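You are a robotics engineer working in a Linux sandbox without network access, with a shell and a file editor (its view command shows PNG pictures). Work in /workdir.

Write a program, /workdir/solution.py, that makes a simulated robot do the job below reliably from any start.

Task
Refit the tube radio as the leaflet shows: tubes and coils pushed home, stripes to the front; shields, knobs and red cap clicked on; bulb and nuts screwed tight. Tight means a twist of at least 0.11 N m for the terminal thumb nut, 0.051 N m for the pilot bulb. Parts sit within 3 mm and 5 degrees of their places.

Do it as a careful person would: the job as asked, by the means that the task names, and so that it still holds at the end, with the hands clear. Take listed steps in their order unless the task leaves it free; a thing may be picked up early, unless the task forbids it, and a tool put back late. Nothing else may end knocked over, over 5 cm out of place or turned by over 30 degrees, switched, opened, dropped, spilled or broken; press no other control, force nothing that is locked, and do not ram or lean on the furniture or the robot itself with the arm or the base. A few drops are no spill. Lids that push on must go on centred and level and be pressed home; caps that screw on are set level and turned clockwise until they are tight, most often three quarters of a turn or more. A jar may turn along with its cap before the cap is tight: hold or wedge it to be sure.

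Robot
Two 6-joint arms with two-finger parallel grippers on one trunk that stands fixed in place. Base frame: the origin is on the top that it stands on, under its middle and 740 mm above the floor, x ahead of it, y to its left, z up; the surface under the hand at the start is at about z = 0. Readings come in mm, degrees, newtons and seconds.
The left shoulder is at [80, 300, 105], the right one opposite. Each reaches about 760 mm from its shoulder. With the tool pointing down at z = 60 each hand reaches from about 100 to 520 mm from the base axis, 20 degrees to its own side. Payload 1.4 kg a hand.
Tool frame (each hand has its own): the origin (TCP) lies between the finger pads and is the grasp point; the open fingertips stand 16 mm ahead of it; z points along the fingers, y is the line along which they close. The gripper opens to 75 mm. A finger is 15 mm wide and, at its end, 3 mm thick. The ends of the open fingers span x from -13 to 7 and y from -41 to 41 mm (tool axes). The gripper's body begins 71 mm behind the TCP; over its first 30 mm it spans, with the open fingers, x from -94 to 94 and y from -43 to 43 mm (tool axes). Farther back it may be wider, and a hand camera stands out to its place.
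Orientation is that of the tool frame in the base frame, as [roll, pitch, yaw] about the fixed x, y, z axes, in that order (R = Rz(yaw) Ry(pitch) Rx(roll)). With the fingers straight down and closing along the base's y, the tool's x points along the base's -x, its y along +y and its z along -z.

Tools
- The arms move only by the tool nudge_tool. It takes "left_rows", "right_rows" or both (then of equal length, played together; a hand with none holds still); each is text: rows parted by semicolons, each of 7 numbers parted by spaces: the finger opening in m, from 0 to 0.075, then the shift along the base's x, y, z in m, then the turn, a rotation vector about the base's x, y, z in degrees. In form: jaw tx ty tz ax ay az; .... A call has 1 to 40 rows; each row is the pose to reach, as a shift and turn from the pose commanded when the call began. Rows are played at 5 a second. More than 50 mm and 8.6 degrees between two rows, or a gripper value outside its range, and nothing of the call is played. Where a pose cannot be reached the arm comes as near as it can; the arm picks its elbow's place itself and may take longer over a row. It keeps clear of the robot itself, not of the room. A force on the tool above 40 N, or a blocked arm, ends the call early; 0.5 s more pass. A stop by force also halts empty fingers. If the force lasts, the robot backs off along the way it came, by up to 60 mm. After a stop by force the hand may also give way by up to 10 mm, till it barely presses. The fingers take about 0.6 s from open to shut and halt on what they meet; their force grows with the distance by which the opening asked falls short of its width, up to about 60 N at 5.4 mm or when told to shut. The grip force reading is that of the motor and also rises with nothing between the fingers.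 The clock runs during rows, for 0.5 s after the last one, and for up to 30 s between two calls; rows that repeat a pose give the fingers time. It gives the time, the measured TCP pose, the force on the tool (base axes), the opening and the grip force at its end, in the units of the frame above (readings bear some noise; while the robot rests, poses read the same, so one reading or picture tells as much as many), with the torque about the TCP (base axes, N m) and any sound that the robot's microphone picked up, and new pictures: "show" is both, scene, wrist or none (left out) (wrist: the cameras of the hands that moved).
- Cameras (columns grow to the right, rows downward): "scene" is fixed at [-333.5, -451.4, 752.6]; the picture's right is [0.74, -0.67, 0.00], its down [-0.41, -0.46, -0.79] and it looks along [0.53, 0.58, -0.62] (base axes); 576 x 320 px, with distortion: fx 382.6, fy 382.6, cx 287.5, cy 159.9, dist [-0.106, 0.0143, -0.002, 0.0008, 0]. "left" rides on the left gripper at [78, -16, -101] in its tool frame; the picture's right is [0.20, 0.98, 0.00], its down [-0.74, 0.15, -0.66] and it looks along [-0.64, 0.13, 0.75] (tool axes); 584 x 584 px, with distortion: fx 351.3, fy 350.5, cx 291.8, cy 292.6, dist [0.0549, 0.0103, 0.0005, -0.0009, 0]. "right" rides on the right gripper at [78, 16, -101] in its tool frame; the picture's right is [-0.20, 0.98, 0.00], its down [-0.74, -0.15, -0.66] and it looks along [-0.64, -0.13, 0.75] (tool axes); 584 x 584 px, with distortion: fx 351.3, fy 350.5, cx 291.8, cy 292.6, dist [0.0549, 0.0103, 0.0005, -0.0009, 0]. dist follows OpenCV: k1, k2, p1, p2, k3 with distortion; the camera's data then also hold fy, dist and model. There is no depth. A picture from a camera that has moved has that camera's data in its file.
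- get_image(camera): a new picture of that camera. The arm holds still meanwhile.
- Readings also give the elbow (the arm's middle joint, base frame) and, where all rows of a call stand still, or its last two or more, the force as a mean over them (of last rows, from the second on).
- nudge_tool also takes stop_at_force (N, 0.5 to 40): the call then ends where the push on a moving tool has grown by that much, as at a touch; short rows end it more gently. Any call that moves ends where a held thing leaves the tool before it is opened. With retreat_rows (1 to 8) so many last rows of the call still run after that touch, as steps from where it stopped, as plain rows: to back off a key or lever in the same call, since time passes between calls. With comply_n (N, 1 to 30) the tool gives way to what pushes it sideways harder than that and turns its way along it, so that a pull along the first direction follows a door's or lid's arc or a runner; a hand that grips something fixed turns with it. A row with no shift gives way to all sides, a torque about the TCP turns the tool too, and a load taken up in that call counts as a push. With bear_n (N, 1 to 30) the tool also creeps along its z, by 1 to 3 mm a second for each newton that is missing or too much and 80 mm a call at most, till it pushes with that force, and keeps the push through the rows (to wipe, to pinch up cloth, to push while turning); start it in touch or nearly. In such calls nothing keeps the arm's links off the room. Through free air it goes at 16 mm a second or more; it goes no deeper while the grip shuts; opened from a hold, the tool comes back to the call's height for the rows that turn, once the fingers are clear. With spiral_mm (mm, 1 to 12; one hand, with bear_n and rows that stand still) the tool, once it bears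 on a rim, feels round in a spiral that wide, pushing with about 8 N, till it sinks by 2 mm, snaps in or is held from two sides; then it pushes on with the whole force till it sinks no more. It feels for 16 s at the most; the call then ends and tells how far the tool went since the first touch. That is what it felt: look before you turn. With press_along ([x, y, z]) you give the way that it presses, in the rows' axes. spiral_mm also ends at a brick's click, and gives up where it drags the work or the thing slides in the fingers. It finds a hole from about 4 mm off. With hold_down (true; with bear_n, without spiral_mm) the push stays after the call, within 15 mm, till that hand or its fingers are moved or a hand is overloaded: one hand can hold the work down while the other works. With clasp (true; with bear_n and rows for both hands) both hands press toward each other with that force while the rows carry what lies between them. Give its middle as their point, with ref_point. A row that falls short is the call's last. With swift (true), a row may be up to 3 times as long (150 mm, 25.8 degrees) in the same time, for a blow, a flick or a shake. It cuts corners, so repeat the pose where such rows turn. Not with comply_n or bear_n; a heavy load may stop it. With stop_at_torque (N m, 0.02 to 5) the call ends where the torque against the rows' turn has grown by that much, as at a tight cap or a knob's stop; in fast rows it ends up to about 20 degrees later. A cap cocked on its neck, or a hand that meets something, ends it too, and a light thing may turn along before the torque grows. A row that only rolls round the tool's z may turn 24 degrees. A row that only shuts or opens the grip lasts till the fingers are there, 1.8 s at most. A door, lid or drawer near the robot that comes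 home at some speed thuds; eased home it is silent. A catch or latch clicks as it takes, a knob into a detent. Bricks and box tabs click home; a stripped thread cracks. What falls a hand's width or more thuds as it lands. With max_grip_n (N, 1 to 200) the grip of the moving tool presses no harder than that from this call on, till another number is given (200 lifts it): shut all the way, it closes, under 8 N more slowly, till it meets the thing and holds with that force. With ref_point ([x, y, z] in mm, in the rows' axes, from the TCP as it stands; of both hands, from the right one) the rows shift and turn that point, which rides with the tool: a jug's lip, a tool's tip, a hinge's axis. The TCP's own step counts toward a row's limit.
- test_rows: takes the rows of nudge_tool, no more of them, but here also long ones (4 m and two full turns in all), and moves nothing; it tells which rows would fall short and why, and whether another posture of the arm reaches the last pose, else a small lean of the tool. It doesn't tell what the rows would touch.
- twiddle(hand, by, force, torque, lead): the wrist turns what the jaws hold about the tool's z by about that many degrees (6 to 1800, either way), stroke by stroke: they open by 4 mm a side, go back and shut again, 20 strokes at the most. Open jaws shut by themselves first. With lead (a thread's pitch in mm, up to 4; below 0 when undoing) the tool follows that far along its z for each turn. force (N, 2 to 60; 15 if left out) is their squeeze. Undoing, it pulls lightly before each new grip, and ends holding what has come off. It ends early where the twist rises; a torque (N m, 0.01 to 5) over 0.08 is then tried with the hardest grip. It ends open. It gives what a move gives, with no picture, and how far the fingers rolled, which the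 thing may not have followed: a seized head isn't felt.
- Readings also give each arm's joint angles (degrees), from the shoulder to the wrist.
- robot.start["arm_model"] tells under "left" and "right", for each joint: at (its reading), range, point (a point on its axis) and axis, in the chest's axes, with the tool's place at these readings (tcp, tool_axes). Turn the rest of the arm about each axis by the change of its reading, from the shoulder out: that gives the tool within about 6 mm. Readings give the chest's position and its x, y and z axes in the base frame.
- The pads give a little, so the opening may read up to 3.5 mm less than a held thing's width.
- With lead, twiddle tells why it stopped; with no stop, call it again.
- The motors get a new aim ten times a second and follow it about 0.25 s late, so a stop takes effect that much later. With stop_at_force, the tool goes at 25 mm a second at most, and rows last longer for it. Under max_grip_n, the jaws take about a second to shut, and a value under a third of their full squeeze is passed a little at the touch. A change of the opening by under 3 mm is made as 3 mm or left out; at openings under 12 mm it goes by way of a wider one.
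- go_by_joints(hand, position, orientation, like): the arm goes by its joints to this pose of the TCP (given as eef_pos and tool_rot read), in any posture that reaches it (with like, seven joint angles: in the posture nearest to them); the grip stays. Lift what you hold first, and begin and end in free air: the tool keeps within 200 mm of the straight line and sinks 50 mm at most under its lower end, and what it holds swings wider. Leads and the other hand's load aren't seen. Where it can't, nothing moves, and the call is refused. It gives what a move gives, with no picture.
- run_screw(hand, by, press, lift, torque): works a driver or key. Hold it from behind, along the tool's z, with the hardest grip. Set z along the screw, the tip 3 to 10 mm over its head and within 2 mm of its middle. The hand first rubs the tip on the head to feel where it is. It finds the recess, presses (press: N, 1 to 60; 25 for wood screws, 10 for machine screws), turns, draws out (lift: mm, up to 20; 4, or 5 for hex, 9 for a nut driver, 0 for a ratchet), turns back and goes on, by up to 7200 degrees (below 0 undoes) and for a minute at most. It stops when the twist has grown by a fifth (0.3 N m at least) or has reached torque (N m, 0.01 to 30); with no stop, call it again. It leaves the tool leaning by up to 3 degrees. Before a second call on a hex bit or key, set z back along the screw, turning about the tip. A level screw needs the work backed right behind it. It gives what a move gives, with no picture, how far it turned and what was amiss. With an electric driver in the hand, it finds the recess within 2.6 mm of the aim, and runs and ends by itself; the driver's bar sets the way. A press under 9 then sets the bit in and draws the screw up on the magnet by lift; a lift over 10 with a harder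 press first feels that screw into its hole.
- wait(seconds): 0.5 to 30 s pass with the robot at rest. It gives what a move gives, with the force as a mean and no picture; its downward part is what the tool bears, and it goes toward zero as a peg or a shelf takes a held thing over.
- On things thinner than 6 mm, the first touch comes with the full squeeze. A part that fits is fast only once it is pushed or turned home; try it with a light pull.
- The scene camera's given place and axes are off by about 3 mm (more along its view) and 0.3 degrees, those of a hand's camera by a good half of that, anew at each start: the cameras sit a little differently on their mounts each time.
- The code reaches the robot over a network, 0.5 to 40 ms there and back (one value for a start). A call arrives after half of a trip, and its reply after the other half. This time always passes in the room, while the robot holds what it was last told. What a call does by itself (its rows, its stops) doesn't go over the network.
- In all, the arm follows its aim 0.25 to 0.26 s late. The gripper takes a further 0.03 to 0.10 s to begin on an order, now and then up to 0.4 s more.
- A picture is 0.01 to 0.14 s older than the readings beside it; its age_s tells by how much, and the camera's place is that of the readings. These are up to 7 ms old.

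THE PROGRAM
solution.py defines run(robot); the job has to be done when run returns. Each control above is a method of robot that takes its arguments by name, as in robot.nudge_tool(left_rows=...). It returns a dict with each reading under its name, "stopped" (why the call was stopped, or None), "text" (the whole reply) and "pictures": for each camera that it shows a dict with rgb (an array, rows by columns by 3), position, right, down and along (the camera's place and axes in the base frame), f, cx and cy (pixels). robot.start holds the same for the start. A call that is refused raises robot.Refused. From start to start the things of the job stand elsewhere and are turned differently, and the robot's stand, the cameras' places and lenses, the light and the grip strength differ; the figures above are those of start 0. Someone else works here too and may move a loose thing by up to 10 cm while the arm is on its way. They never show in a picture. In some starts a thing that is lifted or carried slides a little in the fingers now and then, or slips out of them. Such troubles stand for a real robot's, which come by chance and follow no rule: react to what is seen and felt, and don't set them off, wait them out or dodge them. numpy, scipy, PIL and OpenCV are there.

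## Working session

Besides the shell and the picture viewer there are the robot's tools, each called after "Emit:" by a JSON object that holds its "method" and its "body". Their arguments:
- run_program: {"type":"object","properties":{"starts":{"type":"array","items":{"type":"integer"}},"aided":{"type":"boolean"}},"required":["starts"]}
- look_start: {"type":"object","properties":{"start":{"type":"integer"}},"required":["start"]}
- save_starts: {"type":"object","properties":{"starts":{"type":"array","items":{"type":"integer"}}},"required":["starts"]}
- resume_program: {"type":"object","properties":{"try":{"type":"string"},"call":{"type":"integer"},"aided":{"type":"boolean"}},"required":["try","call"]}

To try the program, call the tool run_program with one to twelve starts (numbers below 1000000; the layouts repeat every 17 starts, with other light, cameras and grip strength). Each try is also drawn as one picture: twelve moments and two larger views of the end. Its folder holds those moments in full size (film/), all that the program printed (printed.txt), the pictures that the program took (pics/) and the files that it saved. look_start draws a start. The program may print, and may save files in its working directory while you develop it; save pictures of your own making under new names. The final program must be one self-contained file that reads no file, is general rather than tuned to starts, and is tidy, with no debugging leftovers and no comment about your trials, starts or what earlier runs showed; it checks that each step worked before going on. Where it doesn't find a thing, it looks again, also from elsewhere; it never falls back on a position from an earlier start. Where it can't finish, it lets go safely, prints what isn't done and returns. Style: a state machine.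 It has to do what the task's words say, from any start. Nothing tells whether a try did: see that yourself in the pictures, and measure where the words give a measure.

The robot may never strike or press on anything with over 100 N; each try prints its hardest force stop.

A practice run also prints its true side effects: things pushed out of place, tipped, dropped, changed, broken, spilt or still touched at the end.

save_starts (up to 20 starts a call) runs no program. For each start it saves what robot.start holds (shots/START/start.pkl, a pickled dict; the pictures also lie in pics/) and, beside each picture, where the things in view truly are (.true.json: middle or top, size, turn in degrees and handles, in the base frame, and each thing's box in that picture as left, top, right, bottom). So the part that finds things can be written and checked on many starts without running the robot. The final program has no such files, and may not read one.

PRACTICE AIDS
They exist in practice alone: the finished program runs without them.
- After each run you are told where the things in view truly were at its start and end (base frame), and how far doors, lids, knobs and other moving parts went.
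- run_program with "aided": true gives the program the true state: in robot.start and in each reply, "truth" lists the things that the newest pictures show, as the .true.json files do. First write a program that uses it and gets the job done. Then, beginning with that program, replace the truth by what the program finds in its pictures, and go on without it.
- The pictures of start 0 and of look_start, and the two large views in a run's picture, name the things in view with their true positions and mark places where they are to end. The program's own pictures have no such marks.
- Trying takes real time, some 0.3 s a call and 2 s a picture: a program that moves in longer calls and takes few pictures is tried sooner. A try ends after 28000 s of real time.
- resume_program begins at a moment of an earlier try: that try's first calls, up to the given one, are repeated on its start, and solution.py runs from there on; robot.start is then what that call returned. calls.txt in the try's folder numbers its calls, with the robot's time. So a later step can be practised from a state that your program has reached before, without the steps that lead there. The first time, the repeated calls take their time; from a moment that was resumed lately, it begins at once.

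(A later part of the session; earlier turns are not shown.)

```bash
cd /workdir && cat src/40_vision* src/42_plate* src/44_finding*
```

```text
# ---------------------------------------------------------------------------------- pictures

def camera_pose(data):
    axes = np.array([data['right'], data['down'], data['along']], float).T
    return pose(data['position'], Rotation.from_matrix(axes).as_matrix())


def white_balance(pictures):
    """Gains that give the table its usual green in one camera's pictures."""
    pixels = np.concatenate([rgb[::4, ::4].reshape(-1, 3) for rgb in pictures]).astype(float)
    red, green, blue = pixels.T
    table = (green ** 2 > 1.3 * red * blue) & (green > np.maximum(red, blue)) & (green > 50)
    return TABLE_GREEN / np.median(pixels[table], 0) if table.sum() > 200 else np.ones(3)


class View:
    """A picture of a hand camera, with the colour classes of all that the hand leaves free."""

    def __init__(self, data, model, joints, width, gains):
        self.model, self.joints, self.width = model, joints, width
        self.focus, self.centre = np.array([data['f'], data['fy']]), np.array([data['cx'], data['cy']])
        self.distortion, self.rgb = data['dist'], data['rgb']
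        self.place()
        self.classify(gains)

    def place(self):
        self.camera = self.model.tool(self.joints) @ self.model.mount()
        self.eye = self.camera[:3, 3]

    def classify(self, gains):
        smooth = cv2.GaussianBlur(self.rgb.astype(np.float32), (0, 0), 0.7) * np.float32(gains)
        hsv = cv2.cvtColor(smooth, cv2.COLOR_RGB2HSV)
        hsv[..., 0] = (hsv[..., 0] + 60) % 360 - 60
        self.classes = np.full(hsv.shape[:2], bits('any'), np.uint16)
        for name, ranges in COLOURS.items():
            self.classes[cv2.inRange(hsv, *np.array(ranges, float).T.copy()) > 0] |= bits(name)
        hulls = [list(itertools.product((-95, 10), (-70, 70), (-90, -58)))]
        for side in (-1, 1):
            hulls.append([(x, side * (self.width / 2 + y), depth) for depth in (16, -22, -38, -52, -68)
                          for x in finger_section(depth)[:2] for y in (0, finger_section(depth)[2])])
        for hull in hulls:
            seen = placed(inverse(self.model.mount()), hull)
            corners = cv2.convexHull(np.int32(seen[:, :2] / seen[:, 2:] * self.focus + self.centre))
            cv2.fillConvexPoly(self.classes, corners, 0)
            cv2.polylines(self.classes, [corners], True, 0, 5)

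    def project(self, points):
        seen = (points - self.eye) @ self.camera[:3, :3]
        flat = np.clip(seen[..., :2] / np.maximum(seen[..., 2:], 1e-3), -2, 2)
        square = np.sum(flat ** 2, -1, keepdims=True)
        k1, k2, p1, p2 = self.distortion[:4]
        scale = 1 + square * (k1 + k2 * square) + 2 * flat @ [[p2], [p1]]
        return (flat * scale + square * (p2, p1)) * self.focus + self.centre

    def classes_at(self, pixels):
        """Zero where a pixel is outside the picture or shows the hand."""
        column, row = np.moveaxis(np.rint(pixels).astype(int), -1, 0)
        rows, columns = self.classes.shape
        inside = (row >= 0) & (row < rows) & (column >= 0) & (column < columns)
        return self.classes[row * inside, column * inside] * inside

    def sees(self, points, blocks):
        seen = self.classes_at(self.project(points)) > 0
        seen[seen] = in_sight(points[seen], self.eye, blocks)
        return seen

    def edges(self, frame, contour, reach):
        """Seek the edge across each contour point, up to reach pixels away.

        Gives how each point moves with a twist of the frame, how far off its edge is, and how
        sure that edge is.
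        """
        points, tangents, outward, inner, outer = contour
        points = placed(frame, points)
        pixels = self.project(points)
        slope = np.stack([self.project(points + step) - pixels for step in np.eye(3) / 100], -1) * 100
        normal = unit(turned(slope @ frame[:3, :3], tangents))[:, ::-1] * (1, -1)
        normal *= np.sign(np.sum(normal * turned(slope @ frame[:3, :3], outward), -1))[:, None]
        offsets = np.arange(-reach - 2.5, reach + 2.6, 0.5)
        across = np.float32(pixels[:, None] + offsets[:, None] * normal[:, None])
        colours = cv2.remap(self.rgb, across, None, cv2.INTER_CUBIC).astype(float)
        classes = self.classes_at(across)
        step = length(colours[:, 7:-3] + colours[:, 6:-4] - colours[:, 4:-6] - colours[:, 3:-7])
        before, after = classes[:, :-10], classes[:, 10:]
        fits = (before & inner[:, None] > 0) * 0.7 + 0.3
        fits *= ((after & outer[:, None] > 0) & (after & inner[:, None] == 0)) * 0.5 + 0.5
        peaks = (step >= np.roll(step, 1, 1)) & (step >= np.roll(step, -1, 1))
        peaks[:, [0, -1]] = False
        sure = peaks * fits * step / (step + 30) * (before > 0) * (after > 0)
        best = np.argmax(sure * (1 - 0.3 * np.abs(offsets[5:-5]) / reach), 1)
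        low, top, high = (step[np.arange(len(best)), (best + i) % step.shape[1]] for i in (-1, 0, 1))
        miss = offsets[best + 5] + 0.25 * (high - low) / np.maximum(2 * top - high - low, 1e-3)
        shift = np.einsum('ni,nij->nj', normal, slope)
        change = np.c_[shift, np.radians(np.cross(points - frame[:3, 3], shift))]
        seen = (classes[:, len(offsets) // 2 - 5] > 0) & (classes[:, len(offsets) // 2 + 5] > 0)
        return change[seen], miss[seen], sure[np.arange(len(best)), best][seen]


def in_sight(points, eyes, blocks):
    """Whether no block stands between points and eyes."""
    shares = np.linspace(0.14, 0.9, 24 if blocks else 1)[:, None] ** 2
    rays = points[..., None, :] + (eyes - points)[..., None, :] * shares
    return clearance(np.insert(rays, 3, 0, -1), blocks, 0.1) > 0


@dataclass
class Match:
    frame: np.ndarray
    covariance: np.ndarray
    found: float  # contour points that have their edge
    share: float  # ... as a share of those in view


def match_edges(views, contour_of, frame, spread, reaches, noise=1.0, start=None):
    """Move a frame till its contour lies on the edges of the pictures.

    The columns of spread are the twists by which the frame may be off, one deviation each.
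    Blur may swell or shrink the whole contour a little.
    """
    spread = np.c_[spread, np.zeros(6)]
    state = np.zeros(spread.shape[1])
    if start is not None:
        state = np.linalg.lstsq(spread, twist_between(frame, start), rcond=None)[0]
    for reach in reaches:
        now = twisted(frame, spread @ state)
        contours = [(view, contour_of(now, view)) for view in views]
        edges = [view.edges(now, contour, reach) for view, contour in contours if len(contour[0])]
        if not edges:
            return Match(frame, spread @ spread.T, 0, 0)
        change, miss, sure = (np.concatenate(column) for column in zip(*edges))
        change, step = change @ spread, np.zeros_like(state)
        change[:, -1], state[-1] = 0.5, 0
        for scale in np.geomspace(reach, max(0.9, reach / 4), 5):
            weight = sure / (1 + ((miss - change @ step) / scale) ** 2) ** 2 / noise ** 2
            normal = change.T * weight @ change + np.eye(len(state))
            step = np.linalg.solve(normal, change.T @ (weight * miss) - state)
        state = state + step
    found = np.sum(np.minimum(1, 2.5 * sure) * (np.abs(miss - change @ step) < 1.2))
    return Match(twisted(frame, spread @ state), spread @ np.linalg.solve(normal, spread.T),
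                 found, found / max(len(miss), 1))


def agreement(view, points, colours):
    """For each point: 1 if it shows one of its colours, -1 if another, 0 if it is not seen."""
    classes = view.classes_at(view.project(points))
    return (classes & colours > 0) * 2.0 - (classes > 0)


def search(score, frame, spread, rounds=4, count=600):
    """The best of many random frames round the given one, closing in round by round."""
    random = np.random.default_rng(0)
    best = np.zeros(spread.shape[1])
    for scale in 1.3 * 0.55 ** np.arange(rounds):
        states = best + scale * random.normal(size=(count, len(best))) * (np.arange(count) > 0)[:, None]
        twists = states @ spread.T
        frames = pose(frame[:3, 3] + twists[:, :3], from_rotvec(twists[:, 3:]) @ frame[:3, :3])
        scores = score(frames) - 0.002 * np.sum(states ** 2, 1)
        best = states[np.argmax(scores)]
    return twisted(frame, spread @ best)
# ------------------------------------------------------------------ the print on the chassis

DISCS = (('red', -4, 140), ('dark', -4, 70), ('yellow', -4, 0), ('dark', -4, -70),
         ('blue', -4, -140), ('brown', 64, 130), ('brown', 64, 55), ('white', 64, -25))


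@lru_cache(None)
def plate_contour():
    contours = []
    for colour, x, y in DISCS:
        if colour != 'dark':
            contours.append(circle(21.3, 0, colour, 'grey', 60, (x, y)))
        arrow = np.array([(x - 22.2, y, 0), (x - 28.2, y + 3.5, 0), (x - 28.2, y - 3.5, 0)])
        contours += [stroke(a, b, a + b - 2 * arrow.mean(0), 'white', 'grey', 3)
                     for a, b in zip(arrow, np.roll(arrow, 1, 0))]
    return joined(contours)


def plate_score(views, frames):
    """How well the coloured discs are where these frames of the chassis would have them."""
    spots = np.concatenate([ring(13, 0, np.arange(0, 360, 90)) + (x, y, 0) for _, x, y in DISCS])
    colours = np.repeat([bits(colour) for colour, _, _ in DISCS], 4)
    points = spots @ np.swapaxes(frames[:, :3, :3], 1, 2) + frames[:, None, :3, 3]
    return sum(np.maximum(agreement(view, points, colours), -0.3).mean(1) for view in views)


def find_chassis(views):
    x, y, yaw = np.mgrid[180:520:12, -500:500:12, -24:25:8].reshape(3, -1)
    frames = pose(np.c_[x, y, np.full(len(x), PLATE_HEIGHT)], rot(2, yaw))
    scores = np.max([plate_score([view], frames) for view in views], 0) - np.abs(yaw) / 100
    return frames[np.argmax(scores)] if scores.max() > 0.25 else None


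def match_plate(view, chassis, blocks):
    """Where the camera must be, to judge by the plate's print."""
    spread = np.linalg.cholesky(view.model.doubt(view.joints))
    plate = inverse(view.camera) @ chassis
    contour = plate_contour()
    points, tangents, outward, *colours = only(
        contour, in_sight(placed(chassis, contour[0]), view.eye, blocks))
    contour = (placed(plate, points), tangents @ plate[:3, :3].T, outward @ plate[:3, :3].T, *colours)
    start, reaches = None, (5, 3, 2)
    if length(length(spread) * [1, 1, 1, 4, 4, 4]) > 2.5:
        start = search(lambda frames: plate_score([view], frames @ plate), view.camera, spread, 5, 1500)
        reaches = (20, 12, 8) + reaches
    match = match_edges([view], lambda *_: contour, view.camera, spread * 3, reaches, start=start)
    match.frame = view.camera @ inverse(match.frame) @ view.camera
    return match


def learn_from_plate(view, chassis, blocks):
    """Improve an arm's calibration by one picture of the plate, if enough of it shows."""
    match = match_plate(view, chassis, blocks)
    if match.found > 60 and match.share > 0.6:
        view.model.learn(view.joints, match.frame, match.covariance)
        view.place()


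def table_walls(views, margin):
    """Blocks that begin a margin beyond the back and the sides of the green table."""
    x, y = np.arange(0, 1200, 10), np.arange(-1400, 1400, 10)
    spots = np.stack(np.broadcast_arrays(x[:, None], y, 0), -1)
    green = sum(np.maximum(agreement(view, spots, bits('table')), -0.5) for view in views) > 0
    green = ndimage.label(ndimage.binary_opening(green, np.ones((3, 3))))[0]
    sizes = np.bincount(green.ravel())
    green = (green > 0) & (sizes[green] > 250)
    back, (right, left) = x[green.sum(1) > 8][-1], y[green.sum(0) > 8][[0, -1]]
    return [Block(pose(), (back + margin, -2000, -500), (2000, 2000, 1500)),
            Block(pose(), (120, max(left + margin, 420), -500), (2000, 2000, 1500)),
            Block(pose(), (120, -2000, -500), (2000, min(right - margin, -420), 1500))]
# ------------------------------------------------------------------ finding things in pictures

def on_table(shift, turn, height=0.0, tilt=0.0):
    """The spread of a thing that rests on something level."""
    spread = np.diag([shift, shift, height, tilt, tilt, turn])
    return spread[:, spread.any(0)]


def spotted(frames, points):
    """The same points in each of many frames."""
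    return points @ np.swapaxes(frames[:, :3, :3], 1, 2) + frames[:, None, :3, 3]


def find_leaflet(views, chassis):
    """The block taken by the sheet that leans back behind the chassis."""
    def sheet(y, up):
        return np.stack(np.broadcast_arrays(0.45 * up, y, 0.89 * up), -1).reshape(-1, 3)

    along, up, ends = np.linspace(-195, 195, 9), np.arange(15, 150, 40), np.array([[-1], [1]])
    paper = np.r_[sheet(along, 10), sheet(ends * 200, up)]
    table = np.r_[sheet(along, 0) - (10, 0, 0), sheet(ends * 222, up)]
    colours = np.repeat([bits(LIGHT), bits('table')], [len(paper), len(table)])
    behind = placed(chassis, sheet(1.5 * along, 0) + (200, 0, -PLATE_HEIGHT))
    blocks = chassis_blocks(chassis)
    views = sorted(views, key=lambda view: -view.sees(behind, blocks).sum() / length(view.eye - behind[4]))[:10]

    def score(frames):
        points = spotted(frames, np.r_[paper, table])
        return np.tanh(sum(agreement(view, points, colours) for view in views) / 3).mean(1)

    def contour(frame, view):
        edges = joined([stroke(*sheet(ends * 210, 0), -UP, LIGHT, 'table', 60)]
                       + [stroke(*sheet(y, np.array([0, 280])), (0, y, 0), LIGHT, 'any', 30) for y in (-210, 210)])
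        return only(edges, in_sight(placed(frame, edges[0]), view.eye, blocks))

    frame = search(score, chassis @ pose((200, 0, -PLATE_HEIGHT)), on_table(1, 1) * (30, 80, 6), 6, 1500)
    if score(frame[None])[0] < 0.35:
        return []
    frame = match_edges(views, contour, frame, on_table(8, 2), (10, 6, 4), 4).frame
    return [Block(frame @ pose(axes=rot(1, 26)), (-2, -213, 0), (150, 213, 300))]


def colour_share(views, points, colours):
    """The share of the pictures in which each point has one of its colours; NaN if none shows it."""
    votes, seen = np.zeros((2, *points.shape[:-1]))
    for view in views:
        weight = np.maximum(1 - length(points - view.eye) / 700, 0) ** 2
        classes = view.classes_at(view.project(points))
        votes += weight * (classes & colours > 0)
        seen += weight * (classes > 0)
    return votes / np.where(seen > 0.03, seen, np.nan)


def table_grid(walls, step):
    back, left, right = (wall.frame[i, 3] + sign * wall.half[i]
                         for wall, i, sign in zip(walls, (0, 1, 1), (-1, -1, 1)))
    return np.dstack(np.meshgrid(np.arange(-20, back - 45, step), np.arange(right + 45, left - 45, step),
                                 0.0, indexing='ij'))


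def boxes_round(mask, grid, least, height):
    """A block over each patch of a mask that covers at least so many square mm."""
    labels, count = ndimage.label(mask)
    step, blocks = grid[1, 0, 0] - grid[0, 0, 0], []
    for patch in (grid[labels == label + 1] for label in range(count)):
        if len(patch) * step ** 2 >= least:
            middle, size, turn = cv2.minAreaRect(np.float32(patch[:, :2]))
            half = (np.array(size) + step) / 2
            blocks.append(Block(pose((*middle, 0), rot(2, turn)), (*-half, 0), (*half, height)))
    return blocks


def find_holders(views, walls):
    grid = table_grid(walls, 4)
    wood = colour_share(views, grid + HOLDER_HEIGHT * UP, bits('wood')) > 0.4
    wood = ndimage.binary_closing(ndimage.binary_opening(wood), iterations=4)
    wood &= colour_share(views, grid + HOLDER_HEIGHT * UP, bits('table')) < 0.25
    return boxes_round(ndimage.binary_opening(ndimage.binary_fill_holes(wood), np.ones((2, 2))),
                       grid, 4000, HOLDER_HEIGHT)


def find_clutter(views, walls, blocks):
    """Blocks over all else that is tall and covers a good piece of the table."""
    grid = table_grid(walls, 8)
    covered = np.all([colour_share(views, grid + height * UP, bits('table')) < 0.15 for height in (0, 60)], 0)
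    covered[covered] = clearance(np.insert(grid[covered], 3, 0, 1)[:, None], blocks) > 20
    covered[covered] = np.any([view.sees(grid[covered], blocks) for view in views], 0)
    return boxes_round(ndimage.binary_dilation(ndimage.binary_opening(covered, np.ones((5, 5)))), grid, 1500, 185)


def best_views(views, point, size, blocks, count=4):
    """Near pictures that show a point and its surroundings, from differing directions."""
    around = point + np.r_[ring(size, 0, np.arange(0, 360, 90)), [(0, 0, 0), (0, 0, size)]]
    views = [view for view in views if length(view.eye - point) < 560 and view.classes_at(view.project(point))]
    worth = np.array([view.sees(around, blocks).mean() ** 3 * 300 / length(view.eye - point) for view in views])
    rays, chosen = unit(np.reshape([view.eye for view in views], (-1, 3)) - point), []
    while len(chosen) < count and worth.max(initial=0) > 0.15:
        best = np.argmax(worth)
        chosen.append(views[best])
        worth *= np.minimum(angle_between(rays, rays[best]) / 35, 1)
    return chosen


def likeness(kind, frames, views):
    """From 0 to 1: how well the colours in and round each frame suit a part of this kind."""
    points, normals, colours, weights = kind.skin
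    points, normals = spotted(frames, points), normals @ np.swapaxes(frames[:, :3, :3], 1, 2)
    sums = np.zeros((4, len(frames)))
    for view in views:
        facing = np.sum(normals * unit(view.eye - points), -1)
        inside, outside = (view.classes_at(view.project(points + reach * normals))
                           for reach in (0, 2.5 + kind.radius / 6))
        face = weights * np.maximum(facing - 0.15, 0) * (inside > 0)
        rim = weights * np.maximum(0.4 - np.abs(facing), 0) * (outside > 0)
        apart = 0.5 * (outside & colours == 0) + 0.5 * (outside & bits('table wood') > 0)
        sums += [terms.sum(1) for terms in (face * (inside & colours > 0), face, rim * apart, rim)]
    sums[1::2] += weights.sum() * np.array([[0.01], [0.002]])
    return sums[0] / sums[1] * (0.2 + 0.8 * sums[2] / sums[3])


def match_part(kind, frame, views, spread, reaches=(8, 5, 3, 2), blocks=()):
    """Fit a part by its edges; the spread's turns are about its middle."""
    def contour(centred, view):
        points, *rest = kind.contour(placed(inverse(centred), view.eye) + kind.middle)
        points = points - kind.middle
        return only((points, *rest), in_sight(placed(centred, points), view.eye, blocks))
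    match = match_edges(views, contour, frame @ pose(kind.middle), spread, reaches)
    match.frame = match.frame @ pose(-kind.middle)
    return match


def find_stripe(kind, frame, views, blocks):
    """The frame turned so that its stripe is where the pictures show or hide it, and whether
    it shows."""
    colours, top = kind.stripe
    radius, angles = kind.corners[1, 0], np.arange(180, 540)
    points = placed(frame, ring(radius, np.linspace(3, top - 2, 7)[:, None], angles))
    normals = ring(1, 0, angles) @ frame[:3, :3].T
    width = int(np.degrees(4 / radius))
    contrast, seen = np.zeros((2, 360))
    for view in views:
        facing = np.median(np.sum(normals * unit(view.eye - points), -1) * view.sees(points, blocks), 0)
        green = cv2.remap(view.rgb[..., 1], np.float32(view.project(points)), None, cv2.INTER_LINEAR)
        shade = ndimage.uniform_filter1d(np.log(green + 8.0), width // 2 | 1, mode='wrap')
        shade *= 1 if colours == LIGHT else -1
        flanks = np.maximum(np.roll(shade, width, 1), np.roll(shade, -width, 1))
        contrast = np.maximum(contrast, np.median(shade - flanks, 0) * (facing > 0.35))
        seen += facing > 0.5
    if contrast.max() < 0.3:
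        hidden = np.argmin(ndimage.gaussian_filter1d(seen, 40, mode='wrap'))
        return frame @ pose(axes=rot(2, hidden * (seen[0] > 0))), False
    frame = frame @ pose(axes=rot(2, np.argmax(contrast)))
    sides = joined([stroke((-radius, y, 1), (-radius, y, top - 1), (0, y, 0), colours, 'any', 10) for y in (-2, 2)])
    return match_edges(views[-1:], lambda *_: sides, frame, np.r_[0, 0, 0, 2 * frame[:3, 2]][:, None], (3, 2)).frame, True


def closer_fit(kind, frame, views, blocks, shift):
    """How sure, from 0 to 1, a part at rest is to be near the given frame, and its best frame."""
    back, lying = pose(-kind.middle), abs(frame[2, 2]) < 0.7
    frame = search(lambda frames: likeness(kind, frames @ back, views), frame @ pose(kind.middle),
                   on_table(shift, 10 * lying), 3, 40) @ back
    frame = match_part(kind, frame, views, on_table(3, 5 * lying), (6, 3), blocks).frame
    edges = [match_part(kind, frame, [view], on_table(1.5, 1, 1), (4, 2), blocks).share for view in views]
    return np.sqrt(likeness(kind, frame[None], views)[0]) * np.mean(edges), frame


def guesses(kinds, views, grid, decks, blocks):
    """Rough frames of parts wherever something covers the table or a deck that stands on it."""
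    spots, ground = grid.copy(), np.full(grid.shape[:2], bits('table'))
    for deck, colours in decks:
        over = deck.distance(grid + UP) < 0
        spots[over, 2] = deck.frame[2, 3] + deck.half[2]
        ground[over] |= bits(colours)
    covered = colour_share(views, spots + 7 * UP, ground) < 0.55
    covered[covered] = clearance(np.insert(spots[covered] + 7 * UP, 3, 0, 1)[:, None], blocks) > 4
    depth = ndimage.distance_transform_edt(covered) * (grid[1, 0, 0] - grid[0, 0, 0])
    cells = np.argwhere(depth > 5)
    for tile in np.unique(cells // 12, axis=0):
        inside = cells[(cells // 12 == tile).all(1)]
        places, depths = spots[tuple(inside.T)], depth[tuple(inside.T)]
        seeing = best_views(views, places[np.argmax(depths)] + 15 * UP, 14, blocks)
        for kind in kinds if seeing else ():
            tried = places[(inside % round(kind.radius / 7) == 0).all(1) & (depths > kind.radius / 3)]
            upright, lying, inverted = kind.rests
            sunk = tried - kind.pins * UP * (tried[:, 2:] == HOLDER_HEIGHT)
            for frames in (pose(sunk) @ upright, pose(tried)[:, None] @ [inverted, *SPINS[::3] @ lying]):
                frames = frames.reshape(-1, 4, 4)
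                middles = spotted(frames, kind.middle[None])[:, 0]
                frames = frames[colour_share(seeing, middles, np.bitwise_or.reduce(kind.colours)) > 0.2]
                if len(frames):
                    scores = likeness(kind, frames, seeing)
                    yield scores.max(), kind, frames[np.argmax(scores)]


def sightings(kinds, views, grid, decks, blocks):
    """Likely parts of these kinds, as (sureness, part)."""
    rough = sorted(guesses(kinds, views, grid, decks, blocks), key=lambda guess: -guess[0])
    for kind in kinds:
        for frame in [frame for score, other, frame in rough if other is kind and score > 0.15][:12]:
            seeing = best_views(views, placed(frame, kind.middle), kind.radius, blocks)
            for turn in (0, 180)[:bool(seeing) * (1 + (abs(frame[2, 2]) < 0.7))]:
                start = twisted(frame @ pose(kind.middle), np.r_[np.zeros(5), turn]) @ pose(-kind.middle)
                sureness, found = closer_fit(kind, start, seeing, blocks, kind.radius / 4)
                yield sureness * (1 - 0.3 * (found[2, 2] < -0.7)), Part(kind, found, views=seeing)
```

```bash
cd /workdir && cat src/60_arm* src/65_bench* src/70_planning*
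```

```text
# -------------------------------------------------------------------------------------- arms

class Trouble(Exception):
    """A step did not work out."""


def eased(count):
    """Shares of a move, row by row, for a move of so many rows at full speed."""
    speeds = np.r_[0.35, 0.7, np.ones(max(0, int(np.ceil(count - 2.3)))), 0.75, 0.4, 0.1, 0]
    speeds = speeds if count > 1 else np.array([0.6, 0.4])
    return np.cumsum(speeds) / speeds.sum()


def line(start, end, speed):
    """The rows of a straight move at about so many mm a second."""
    twist = twist_between(start, end)
    count = int(max(length(twist[:3]) * 5 / speed, length(twist[3:]) / 4)) + 2
    return [twisted(start, twist * np.sin(angle) ** 2) for angle in np.linspace(0, np.pi / 2, count + 1)[1:]]


class Arm:
    """Moves one hand in true coordinates and keeps track of the pose that was commanded."""
    BACKLASH = 0.11
    RAISED = np.array([-20.0, -4, -8, 0])  # shoulder, elbow, wrist and lean, clear of the table
    DETOURS = np.pad([(-7, 0), (0, -10), (-15, 0), (-5, -20), (-28, 3), (-12, -32)], ((0, 0), (1, 3)))

    def __init__(self, robot, hand):
        self.robot, self.hand = robot, hand
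        self.side = np.sign(SHOULDER[hand][1])
        self.swing, self.heard = 0.0, ''
        self.note(robot.start)
        self.aim, self.jaw = self.read_pose, min(self.width, 75.0)
        camera = camera_pose(robot.start['pictures'][hand])
        self.model = Calibration(hand, inverse(self.read_pose) @ camera)
        self.trim, self.gains = np.zeros(3), np.ones(3)
        self.load, self.parked = np.zeros((0, 4)), self.raised(self.joints)

    def note(self, reply):
        def reading(name):
            return np.array(reply[f'{self.hand}_{name}'])
        self.reply = reply
        self.heard += reply.get('heard') or ''
        axes = Rotation.from_euler('xyz', reading('tool_rot'), degrees=True).as_matrix()
        self.read_pose = pose(reading('eef_pos'), axes)
        self.force, self.torque = reading('ft_force'), reading('ft_torque')
        self.width = float(reading('width'))
        self.joints = backward(self.hand, self.read_pose)
        self.joints[0] += np.clip(self.swing - self.joints[0], -self.BACKLASH, self.BACKLASH)
        self.swing = self.joints[0]

    @property
    def tool(self):
        return self.model.tool(self.joints)

    # What the arm would touch.

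    def spheres(self, joints, jaw, load):
        tool, links = self.model.links(joints)
        hand = moved_spheres(tool, np.r_[hand_spheres(self.hand, round(jaw)), load])
        limbs = [moved_spheres(links[i], spheres) for i, spheres in LINK_SPHERES.items()]
        return hand, np.concatenate(limbs, -2), links[1]

    def room(self, joints, blocks, jaw, load=np.zeros((0, 4))):
        """Clearance from the blocks and the arm's own upper link, and height over the table."""
        hand, limbs, upper = self.spheres(joints, jaw, load)
        local = (hand[..., :3] - upper[..., None, :3, 3]) @ upper[..., :3, :3]
        local[..., 2] -= np.clip(local[..., 2], 0, LINKS[1, 2])
        own = (length(local) - hand[..., 3]).min(-1) - 48
        spheres = np.concatenate([hand, limbs], -2)
        return np.minimum(clearance(spheres, blocks), own), (spheres[..., 2] - spheres[..., 3]).min(-1)

    def blocks(self):
        """The room that the arm takes when it is parked."""
        limbs = self.spheres(self.parked, self.width, self.load)[1]
        return [Block(self.model.tool(self.parked), (-100, -62, -215), (102, 62, 16)),
                *(column(pose(sphere[:3]), sphere[3], -sphere[3], sphere[3]) for sphere in limbs)]

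    def raised(self, joints):
        return np.r_[joints[0], self.RAISED, joints[5]]

    def route(self, goal, blocks):
        """A short way through the air to the goal, as joint waypoints."""
        ends = np.array([self.joints, goal])
        jaw = self.width if len(self.load) else max(self.jaw, self.width)
        gaps, heights = self.room(ends, blocks, jaw, self.load)
        tips = forward(self.hand, ends)[:, :3, 3]

        def free(joints):
            away = length(forward(self.hand, joints)[:, None, :3, 3] - tips)
            gap, height = self.room(joints, blocks, jaw, self.load)
            return ((gap >= np.min(gaps - 2 + 0.1 * away, 1, initial=16))
                    & (height >= np.min(heights - 2 + 0.2 * away, 1, initial=52)))

        @lru_cache(None)
        def passable(a, b):
            count = 3 + int(np.max(np.abs(nodes[a] - nodes[b]) / [2, 2, 2, 3, 3, 6]))
            return free(np.linspace(nodes[a], nodes[b], count)).all()

        scatter = np.random.default_rng(0).normal((0, -12, -5, 0, 0, 0), (10, 14, 16, 20, 12, 15), (120, 6))
        nodes = np.r_[ends, [self.raised(end) for end in ends],
                      (np.r_[self.DETOURS, scatter][:, None] + ends).reshape(-1, 6)]
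        nodes[2:] = np.clip(nodes[2:], JOINT_LOW + 2, JOINT_HIGH - 2)
        nodes = nodes[free(nodes)][:60]
        costs = np.max(np.abs(nodes[:, None] - nodes) * [1, 1.5, 1.5, 1, 1, 0.6], -1)
        costs += length(nodes[:, None] - nodes) / 4 + 10
        while True:
            before = dijkstra(costs, indices=0, return_predecessors=True)[1]
            if before[1] < 0:
                raise Trouble('there is no free way for the arm')
            way = [1]
            while way[0]:
                way.insert(0, before[way[0]])
            blocked = next((leg for leg in zip(way, way[1:]) if not passable(*leg)), None)
            if blocked is None:
                leg = self.refused_leg(nodes[way])
                if leg is None:
                    return nodes[way[1:]]
                blocked = way[leg], way[leg + 1]
            costs[blocked] = np.inf

    def refused_leg(self, waypoints):
        """The first leg of a way on which the robot says that it would fall short."""
        count = 40 // (len(waypoints) - 1)
        path = np.concatenate([np.linspace(a, b, count + 1)[1:] for a, b in zip(waypoints, waypoints[1:])])
        text = self.robot.test_rows(**self.rows(forward(self.hand, path)))['text']
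        row = re.search(r'fall short: row (\d+)', text)
        return row and (int(row[1]) - 1) // count

    # Moves.

    def rows(self, aims):
        rows = twist_between(self.aim, np.array(aims)) / [1000, 1000, 1000, 1, 1, 1]
        text = ';'.join(' '.join(f'{v:.5f}' for v in (self.jaw / 1000, *row)) for row in rows)
        return {self.hand + '_rows': text}

    def send(self, aims, **options):
        """Play commanded poses; gives the reason if the robot stopped or fell short."""
        for first in range(0, len(aims), 40):
            batch = aims[first:first + 40]
            self.note(self.robot.nudge_tool(**self.rows(batch), **options))
            short = any('out of reach' in name for name in self.reply)
            reason = self.reply['stopped'] or short and 'the pose is out of reach'
            self.aim = self.read_pose if reason else batch[-1]
            if reason:
                return reason
        return ''

    def play(self, aims, **options):
        reason = self.send(aims, **options)
        if reason:
            raise Trouble(reason)

    def travel(self, goal, blocks):
        """Go through free air to these joint angles."""
        limits = (40, 8.4) if len(self.load) else (50, 13)
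        aims, here = [], backward(self.hand, self.aim)
        for end in self.route(goal, blocks):
            path = np.linspace(here, end, 40)
            poses = forward(self.hand, path)
            steps = length(twist_between(poses[:-1], poses[1:]).reshape(-1, 2, 3))
            rows = np.r_[0, np.cumsum(np.max(steps / limits, -1) + 1e-9)]
            shares = np.interp(eased(rows[-1]), rows / rows[-1], np.linspace(0, 1, 40))
            aims += list(forward(self.hand, here + np.outer(shares, end - here)))
            here = end
        self.trim = np.zeros(3)
        self.play(aims, swift=not len(self.load))

    def aim_for(self, tool, force=(0, 0, 0), point=None):
        """The command under which the soft arm stands at this pose and exerts this force."""
        joints = self.model.joints(shifted(tool, self.trim))
        if not np.isfinite(joints).all():
            raise Trouble('the pose is out of reach')
        point = tool[:3, 3] if point is None else point
        return forward(self.hand, joints + joint_torques(self.hand, joints, force, point) / STIFFNESS)

    def glide(self, tool, speed=60, force=(0, 0, 0), point=None):
        self.play(line(self.aim, self.aim_for(tool, force, point), speed))

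    def settle(self, tool, point=(0, 0, 0), within=0.7, tries=6):
        """Come down on a pose the same way till the lag of a point on the hand is trimmed out."""
        run_up = ring(3, 13, self.joints[0] + 90)
        for attempt in range(tries):
            above = self.aim_for(shifted(tool, run_up))
            self.play(line(self.aim, above, 90) + [above] + line(above, self.aim_for(tool), 30))
            miss = placed(tool, point) - placed(self.tool, point)
            if length(miss * [1, 1, 0.3]) < within:
                break
            self.trim = np.clip(self.trim + miss / (1 + attempt / 3), (-10, -10, -5), (10, 10, 16))
        return miss

    def set_jaw(self, opening, **options):
        self.jaw = float(np.clip(opening, 0, 75))
        self.send([self.aim] * 2, **options)

    # Looking.

    def look(self):
        self.send([self.aim], show='wrist')
        return View(self.reply['pictures'][self.hand], self.model, self.joints, self.width, self.gains)

    def outlooks(self, target, distances, ray=(0, -0.28, 1)):
        """Joint angles that put the target on a ray of the camera, and the camera's places."""
        pitch, lean, roll = np.mgrid[-66:11:11, -48:49:12, -108:109:18].reshape(3, -1)
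        swing = rot(2, heading(target - SHOULDER[self.hand]))
        axes = swing @ rot(1, pitch) @ rot(0, lean) @ rot(2, roll) @ FINGERS_DOWN
        seen = placed(self.model.mount(), np.outer(distances, unit(np.array(ray, float))))
        tools = np.concatenate([pose(target - axes @ point, axes) for point in seen])
        joints = self.model.joints(tools)
        good = joint_room(joints) > 1
        return joints[good], (tools[good] @ self.model.mount())[:, :3, 3]
# --------------------------------------------------------------------------------- the bench

class Bench:
    """What is known about the things on the table, and the moves that serve to find it out."""

    def __init__(self, robot):
        self.arms = [Arm(robot, hand) for hand in SHOULDER]
        self.chassis, self.parts = None, []
        self.fixtures, self.walls, self.unexplored, self.sweep = [], [], [], []

    def blocks(self, arm=None, without=None):
        feet = [placed(each.model.foot(each.model.values), SHOULDER[each.hand]) * (1, 1, 0)
                for each in self.arms]
        blocks = foot_blocks(pose(feet[0])) + foot_blocks(pose(feet[1])) + mast_blocks(pose(np.mean(feet, 0))) + self.fixtures + self.walls + self.unexplored
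        blocks += [part.block() for part in self.parts if part is not without]
        return blocks + [block for other in self.arms if arm not in (None, other) for block in other.blocks()]

    def park(self, arm):
        if np.abs(arm.joints - arm.parked).max() > 5:
            arm.travel(arm.parked, self.blocks(arm))

    def measure_table(self, margin):
        """Keep the arms over the table, and park them as far outward as it allows."""
        for view in self.sweep:
            view.place()
        self.walls = table_walls(self.sweep, margin)
        for arm in self.arms:
            postures = np.array([arm.raised([arm.side * swing, 0, 0, 0, 0, 0]) for swing in range(0, 61, 5)])
            arm.parked = postures[max(0, np.sum(arm.room(postures, self.walls, 75)[0] > 18) - 1)]

    def go(self, arm, joints, without=None):
        """Move one arm through the air, with the other out of its way."""
        for other in self.arms:
            if other is not arm:
                self.park(other)
        arm.travel(np.asarray(joints, float), self.blocks(arm, without))

    def find_radio(self):
        for arm in self.arms:
            arm.travel(arm.joints - (0, 14, 4, 0, 0, 0), self.blocks(arm))
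            self.park(arm)
        views = self.sweep
        for posture in ((-22, 9, -7), (-30, 6, -7), (-26, 14, -20)):
            for arm in self.arms:
                for swing in (25, -17, -60):
                    self.go(arm, (arm.side * swing, *posture, 0, 0))
                    views.append(arm.look())
                arm.gains = white_balance([view.rgb for view in views[-3:]])
                for view in views[-3:]:
                    view.classify(arm.gains)
            self.chassis = find_chassis(views)
            if self.chassis is not None:
                leaflet = self.chassis @ pose((183, 10, -PLATE_HEIGHT), rot(1, 20))
                self.fixtures = [*chassis_blocks(self.chassis), Block(leaflet, (0, -235, 0), (100, 235, 300))]
                self.unexplored = [Block(pose(), (-200, -1100, 0), (900, 1100, 100)),
                                   Block(pose(), (480, -1100, 0), (900, 1100, 180)),
                                   Block(self.chassis, (-600, 190, 0), (600, 1400, 75)),
                                   Block(self.chassis, (-600, -1400, 0), (600, -190, 75))]
                self.measure_table(-130)
                return
        raise Trouble('the radio is not to be seen')

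    def calibrate(self, arm, wanted=12):
        """Look at the plate from the postures that tell most about the arm."""
        outlooks = [arm.outlooks(placed(self.chassis, (10, y, 0)), (200, 270)) for y in (-70, 0, 70)]
        joints, eyes = joined(outlooks)
        joints = np.random.default_rng(0).permutation(joints[eyes[:, 2] > 190])[:2000]
        joints = joints[arm.room(joints, self.blocks(arm), arm.width)[0] > 18][:300]
        for _ in range(2 * wanted):
            if len(arm.model.sightings) >= wanted or not len(joints):
                break
            gain = np.linalg.slogdet(arm.model.doubt(joints))[1]
            if not arm.model.sightings:
                gain = -(arm.model.tool(joints) @ arm.model.mount())[:, 2, 2] * 5
            best = joints[np.argmax(gain - np.abs(joints - arm.joints).max(1) / 150)]
            joints = joints[length(joints - best) > 25]
            self.go(arm, best)
            learn_from_plate(arm.look(), self.chassis, self.fixtures[1:])
        if len(arm.model.sightings) < 4:
            raise Trouble(f'the {arm.hand} camera cannot make out the plate')
        if all(each.model.sightings for each in self.arms):
            self.measure_table(25)

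    def overview(self, arm):
        """Pictures from above of all the table within an arm's reach."""
        for radius, swings in ((460, (-45, -17, 12, 40, 68)), (230, (90, 45, 0, -45, -85))):
            for swing in swings:
                target = SHOULDER[arm.hand] * (1, 1, 0) + ring(radius, 0, swing * arm.side)
                joints, eyes = arm.outlooks(target, (290, 340))
                free = arm.room(joints, self.blocks(arm), arm.width)[0] > 20
                costs = angle_between(unit(eyes - target), UP) + np.abs(joints - arm.joints).max(1) / 8
                if free.any() and clearance(np.r_[target, 0][None], self.walls) > -100:
                    self.go(arm, joints[free][np.argmin(costs[free])])
                    yield arm.look()
# ---------------------------------------------------------------------------------- planning
# A hold is the pose of the tool in a part's frame. Costs are tables over arm, spin about the
# part's axis and hold; they are infinite where the hand cannot be.

PITCHES = np.r_[-150:-90:20, -90:-60:15, -60:61:6, 75:91:15, 110:171:20]
REGRIP = 7.0  # the cost of setting a part down and taking it anew


@lru_cache(None)
def holds(kind):
    axes = rot(1, -PITCHES) @ FINGERS_DOWN
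    return SPINS[:, None] @ np.concatenate([pose(height * UP - depth * axes[..., 2], axes)
                                            for height, depth in kind.grips])


def hovering(tool, top):
    """The tool lifted till its fingers are clear of a part's top."""
    return shifted(tool, np.maximum(top - tool[..., 2, 3] + 30, 32)[..., None] * UP)


def shortfall(value, wanted, scale):
    return (np.maximum(wanted - value, 0) / scale) ** 2


def access_costs(arm, tools, top, opening, blocks):
    """The cost of coming straight down to each tool pose."""
    spheres = hand_spheres(arm.hand, round(opening))
    height = (tools[..., 2, :3] @ spheres[:, :3].T - spheres[:, 3]).min(-1) + tools[..., 2, 3]
    slant = np.abs(tools[..., 2, 1])
    costs = np.where((height > 0.5) & (slant < 0.45), shortfall(height, 3, 2) + 25 * slant ** 2, np.inf)
    for stage in (hovering(tools, top), tools):
        open_ = np.isfinite(costs)
        joints = arm.model.joints(stage[open_])
        margin, room = joint_room(joints), np.zeros(len(joints))
        room[margin > 2] = arm.room(joints[margin > 2], blocks, opening)[0]
        costs[open_] += np.where(room > 1.5, shortfall(margin, 12, 7) + shortfall(room, 11, 4), np.inf)
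    return costs


def fastening_costs(kind, hold):
    """Screws need the tool in line; a push is steadiest with the wrist right over the part."""
    if kind.twist:
        return np.where(angle_between(hold[..., :3, 2], -UP) < 5, 0, np.inf)
    lever = length((hold @ (-44, 0, -200, 1))[..., :2])
    if kind.pins:
        blind = np.abs(wrapped(heading(-hold @ (78, 0, -101, 1))))
        return (lever / 50) ** 2 + shortfall(-blind, -25, 14)
    return (lever / 55) ** 2


class Planner:
    """Finds the next move of a part: to its socket, or to a place where a new grip helps."""

    def __init__(self, bench, part, home):
        self.bench, self.part, self.kind, self.home = bench, part, part.kind, home
        self.holds = holds(self.kind)
        self.blocks = {arm: bench.blocks(arm, part) for arm in bench.arms}

    def costs(self, frame, rise=0.0):
        top = self.kind.extent(frame)[1] + rise
        shallow = np.repeat(np.arange(len(self.kind.grips)), len(PITCHES)) / 4
        return np.array([access_costs(arm, frame @ self.holds, top, self.kind.opening, blocks)
                         for arm, blocks in self.blocks.items()], np.float32) + np.float32(shallow)

    def turns(self, costs):
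        """The costs for each turn of a striped part about its axis; others need only the best."""
        if self.kind.stripe:
            return np.array([np.roll(costs, -turn, 1) for turn in range(len(SPINS))])
        return costs.min(1, keepdims=True)[None]

    def stations(self):
        """Free places on the table, each with the ways in which the part may rest there."""
        spots = np.mgrid[60:520:20, -640:641:20, 25:26].reshape(3, -1).T.astype(float)
        room = clearance(np.insert(spots, 3, 0, 1)[:, None], self.bench.blocks(None, self.part), 100.0)
        reach = [length((spots - shoulder)[:, :2]) for shoulder in SHOULDER.values()]
        awkward = [np.abs(distance - 330) / 8 for distance in (*reach, np.max(reach, 0))]
        upright, lying, _ = self.kind.rests
        rests = [upright] if self.kind is not BULB else []
        if self.part.frame[2, 2] < 0.7:
            rests += list(SPINS[::4] @ lying)
        for unease in awkward * 3:
            best = np.argmax(room - unease - 1000 * (room < self.kind.height / 2 + 15))
            if room[best] >= self.kind.height / 2 + 15:
                yield from (pose(spots[best] * [1, 1, 0]) @ rest for rest in rests)
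                room[length(spots - spots[best]) < 110] = 0

    def next_move(self):
        """The cost, the arm, its hold, the part's next frame and whether that is the socket."""
        kind = self.kind
        taking = self.costs(self.part.frame)
        fastening = fastening_costs(kind, self.holds)
        if self.part.in_socket:
            arm, spin, hold = np.unravel_index(np.argmin(taking + fastening), taking.shape)
            return ((taking + fastening).min(), self.bench.arms[arm], self.holds[spin, hold],
                    self.part.frame, True)
        frames, tables = [self.home], [self.costs(self.home, max(0, kind.clear - 35))]
        if not kind.pins:
            fastening = np.minimum(fastening, REGRIP + np.min(self.costs(self.home) + fastening))
        ahead = self.turns(tables[0] + fastening)[0]
        target, turn = np.zeros((2, *ahead.shape), int)
        if np.min(taking + ahead) > np.min(taking) + np.min(ahead) + REGRIP * (1 + (kind is BULB)):
            frames += self.stations()
            tables += [self.costs(frame) for frame in frames[1:]]
        for index in list(range(1, len(frames))) * 3:
            there = self.turns(tables[index])
            through = there + REGRIP + (there + ahead).min((1, 2, 3), keepdims=True)
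            better = through.min(0) < ahead
            target[better], turn[better] = index, through.argmin(0)[better]
            ahead = np.minimum(ahead, through.min(0))
        total = taking + ahead
        arm, spin, hold = np.unravel_index(np.argmin(total), total.shape)
        index, turn = (table[arm, spin % table.shape[1], hold] for table in (target, turn))
        if not kind.stripe:
            turn = np.argmin(tables[index][arm, :, hold]) - spin
        return (total.min(), self.bench.arms[arm], self.holds[spin, hold],
                frames[index] @ SPINS[turn], index == 0)
```

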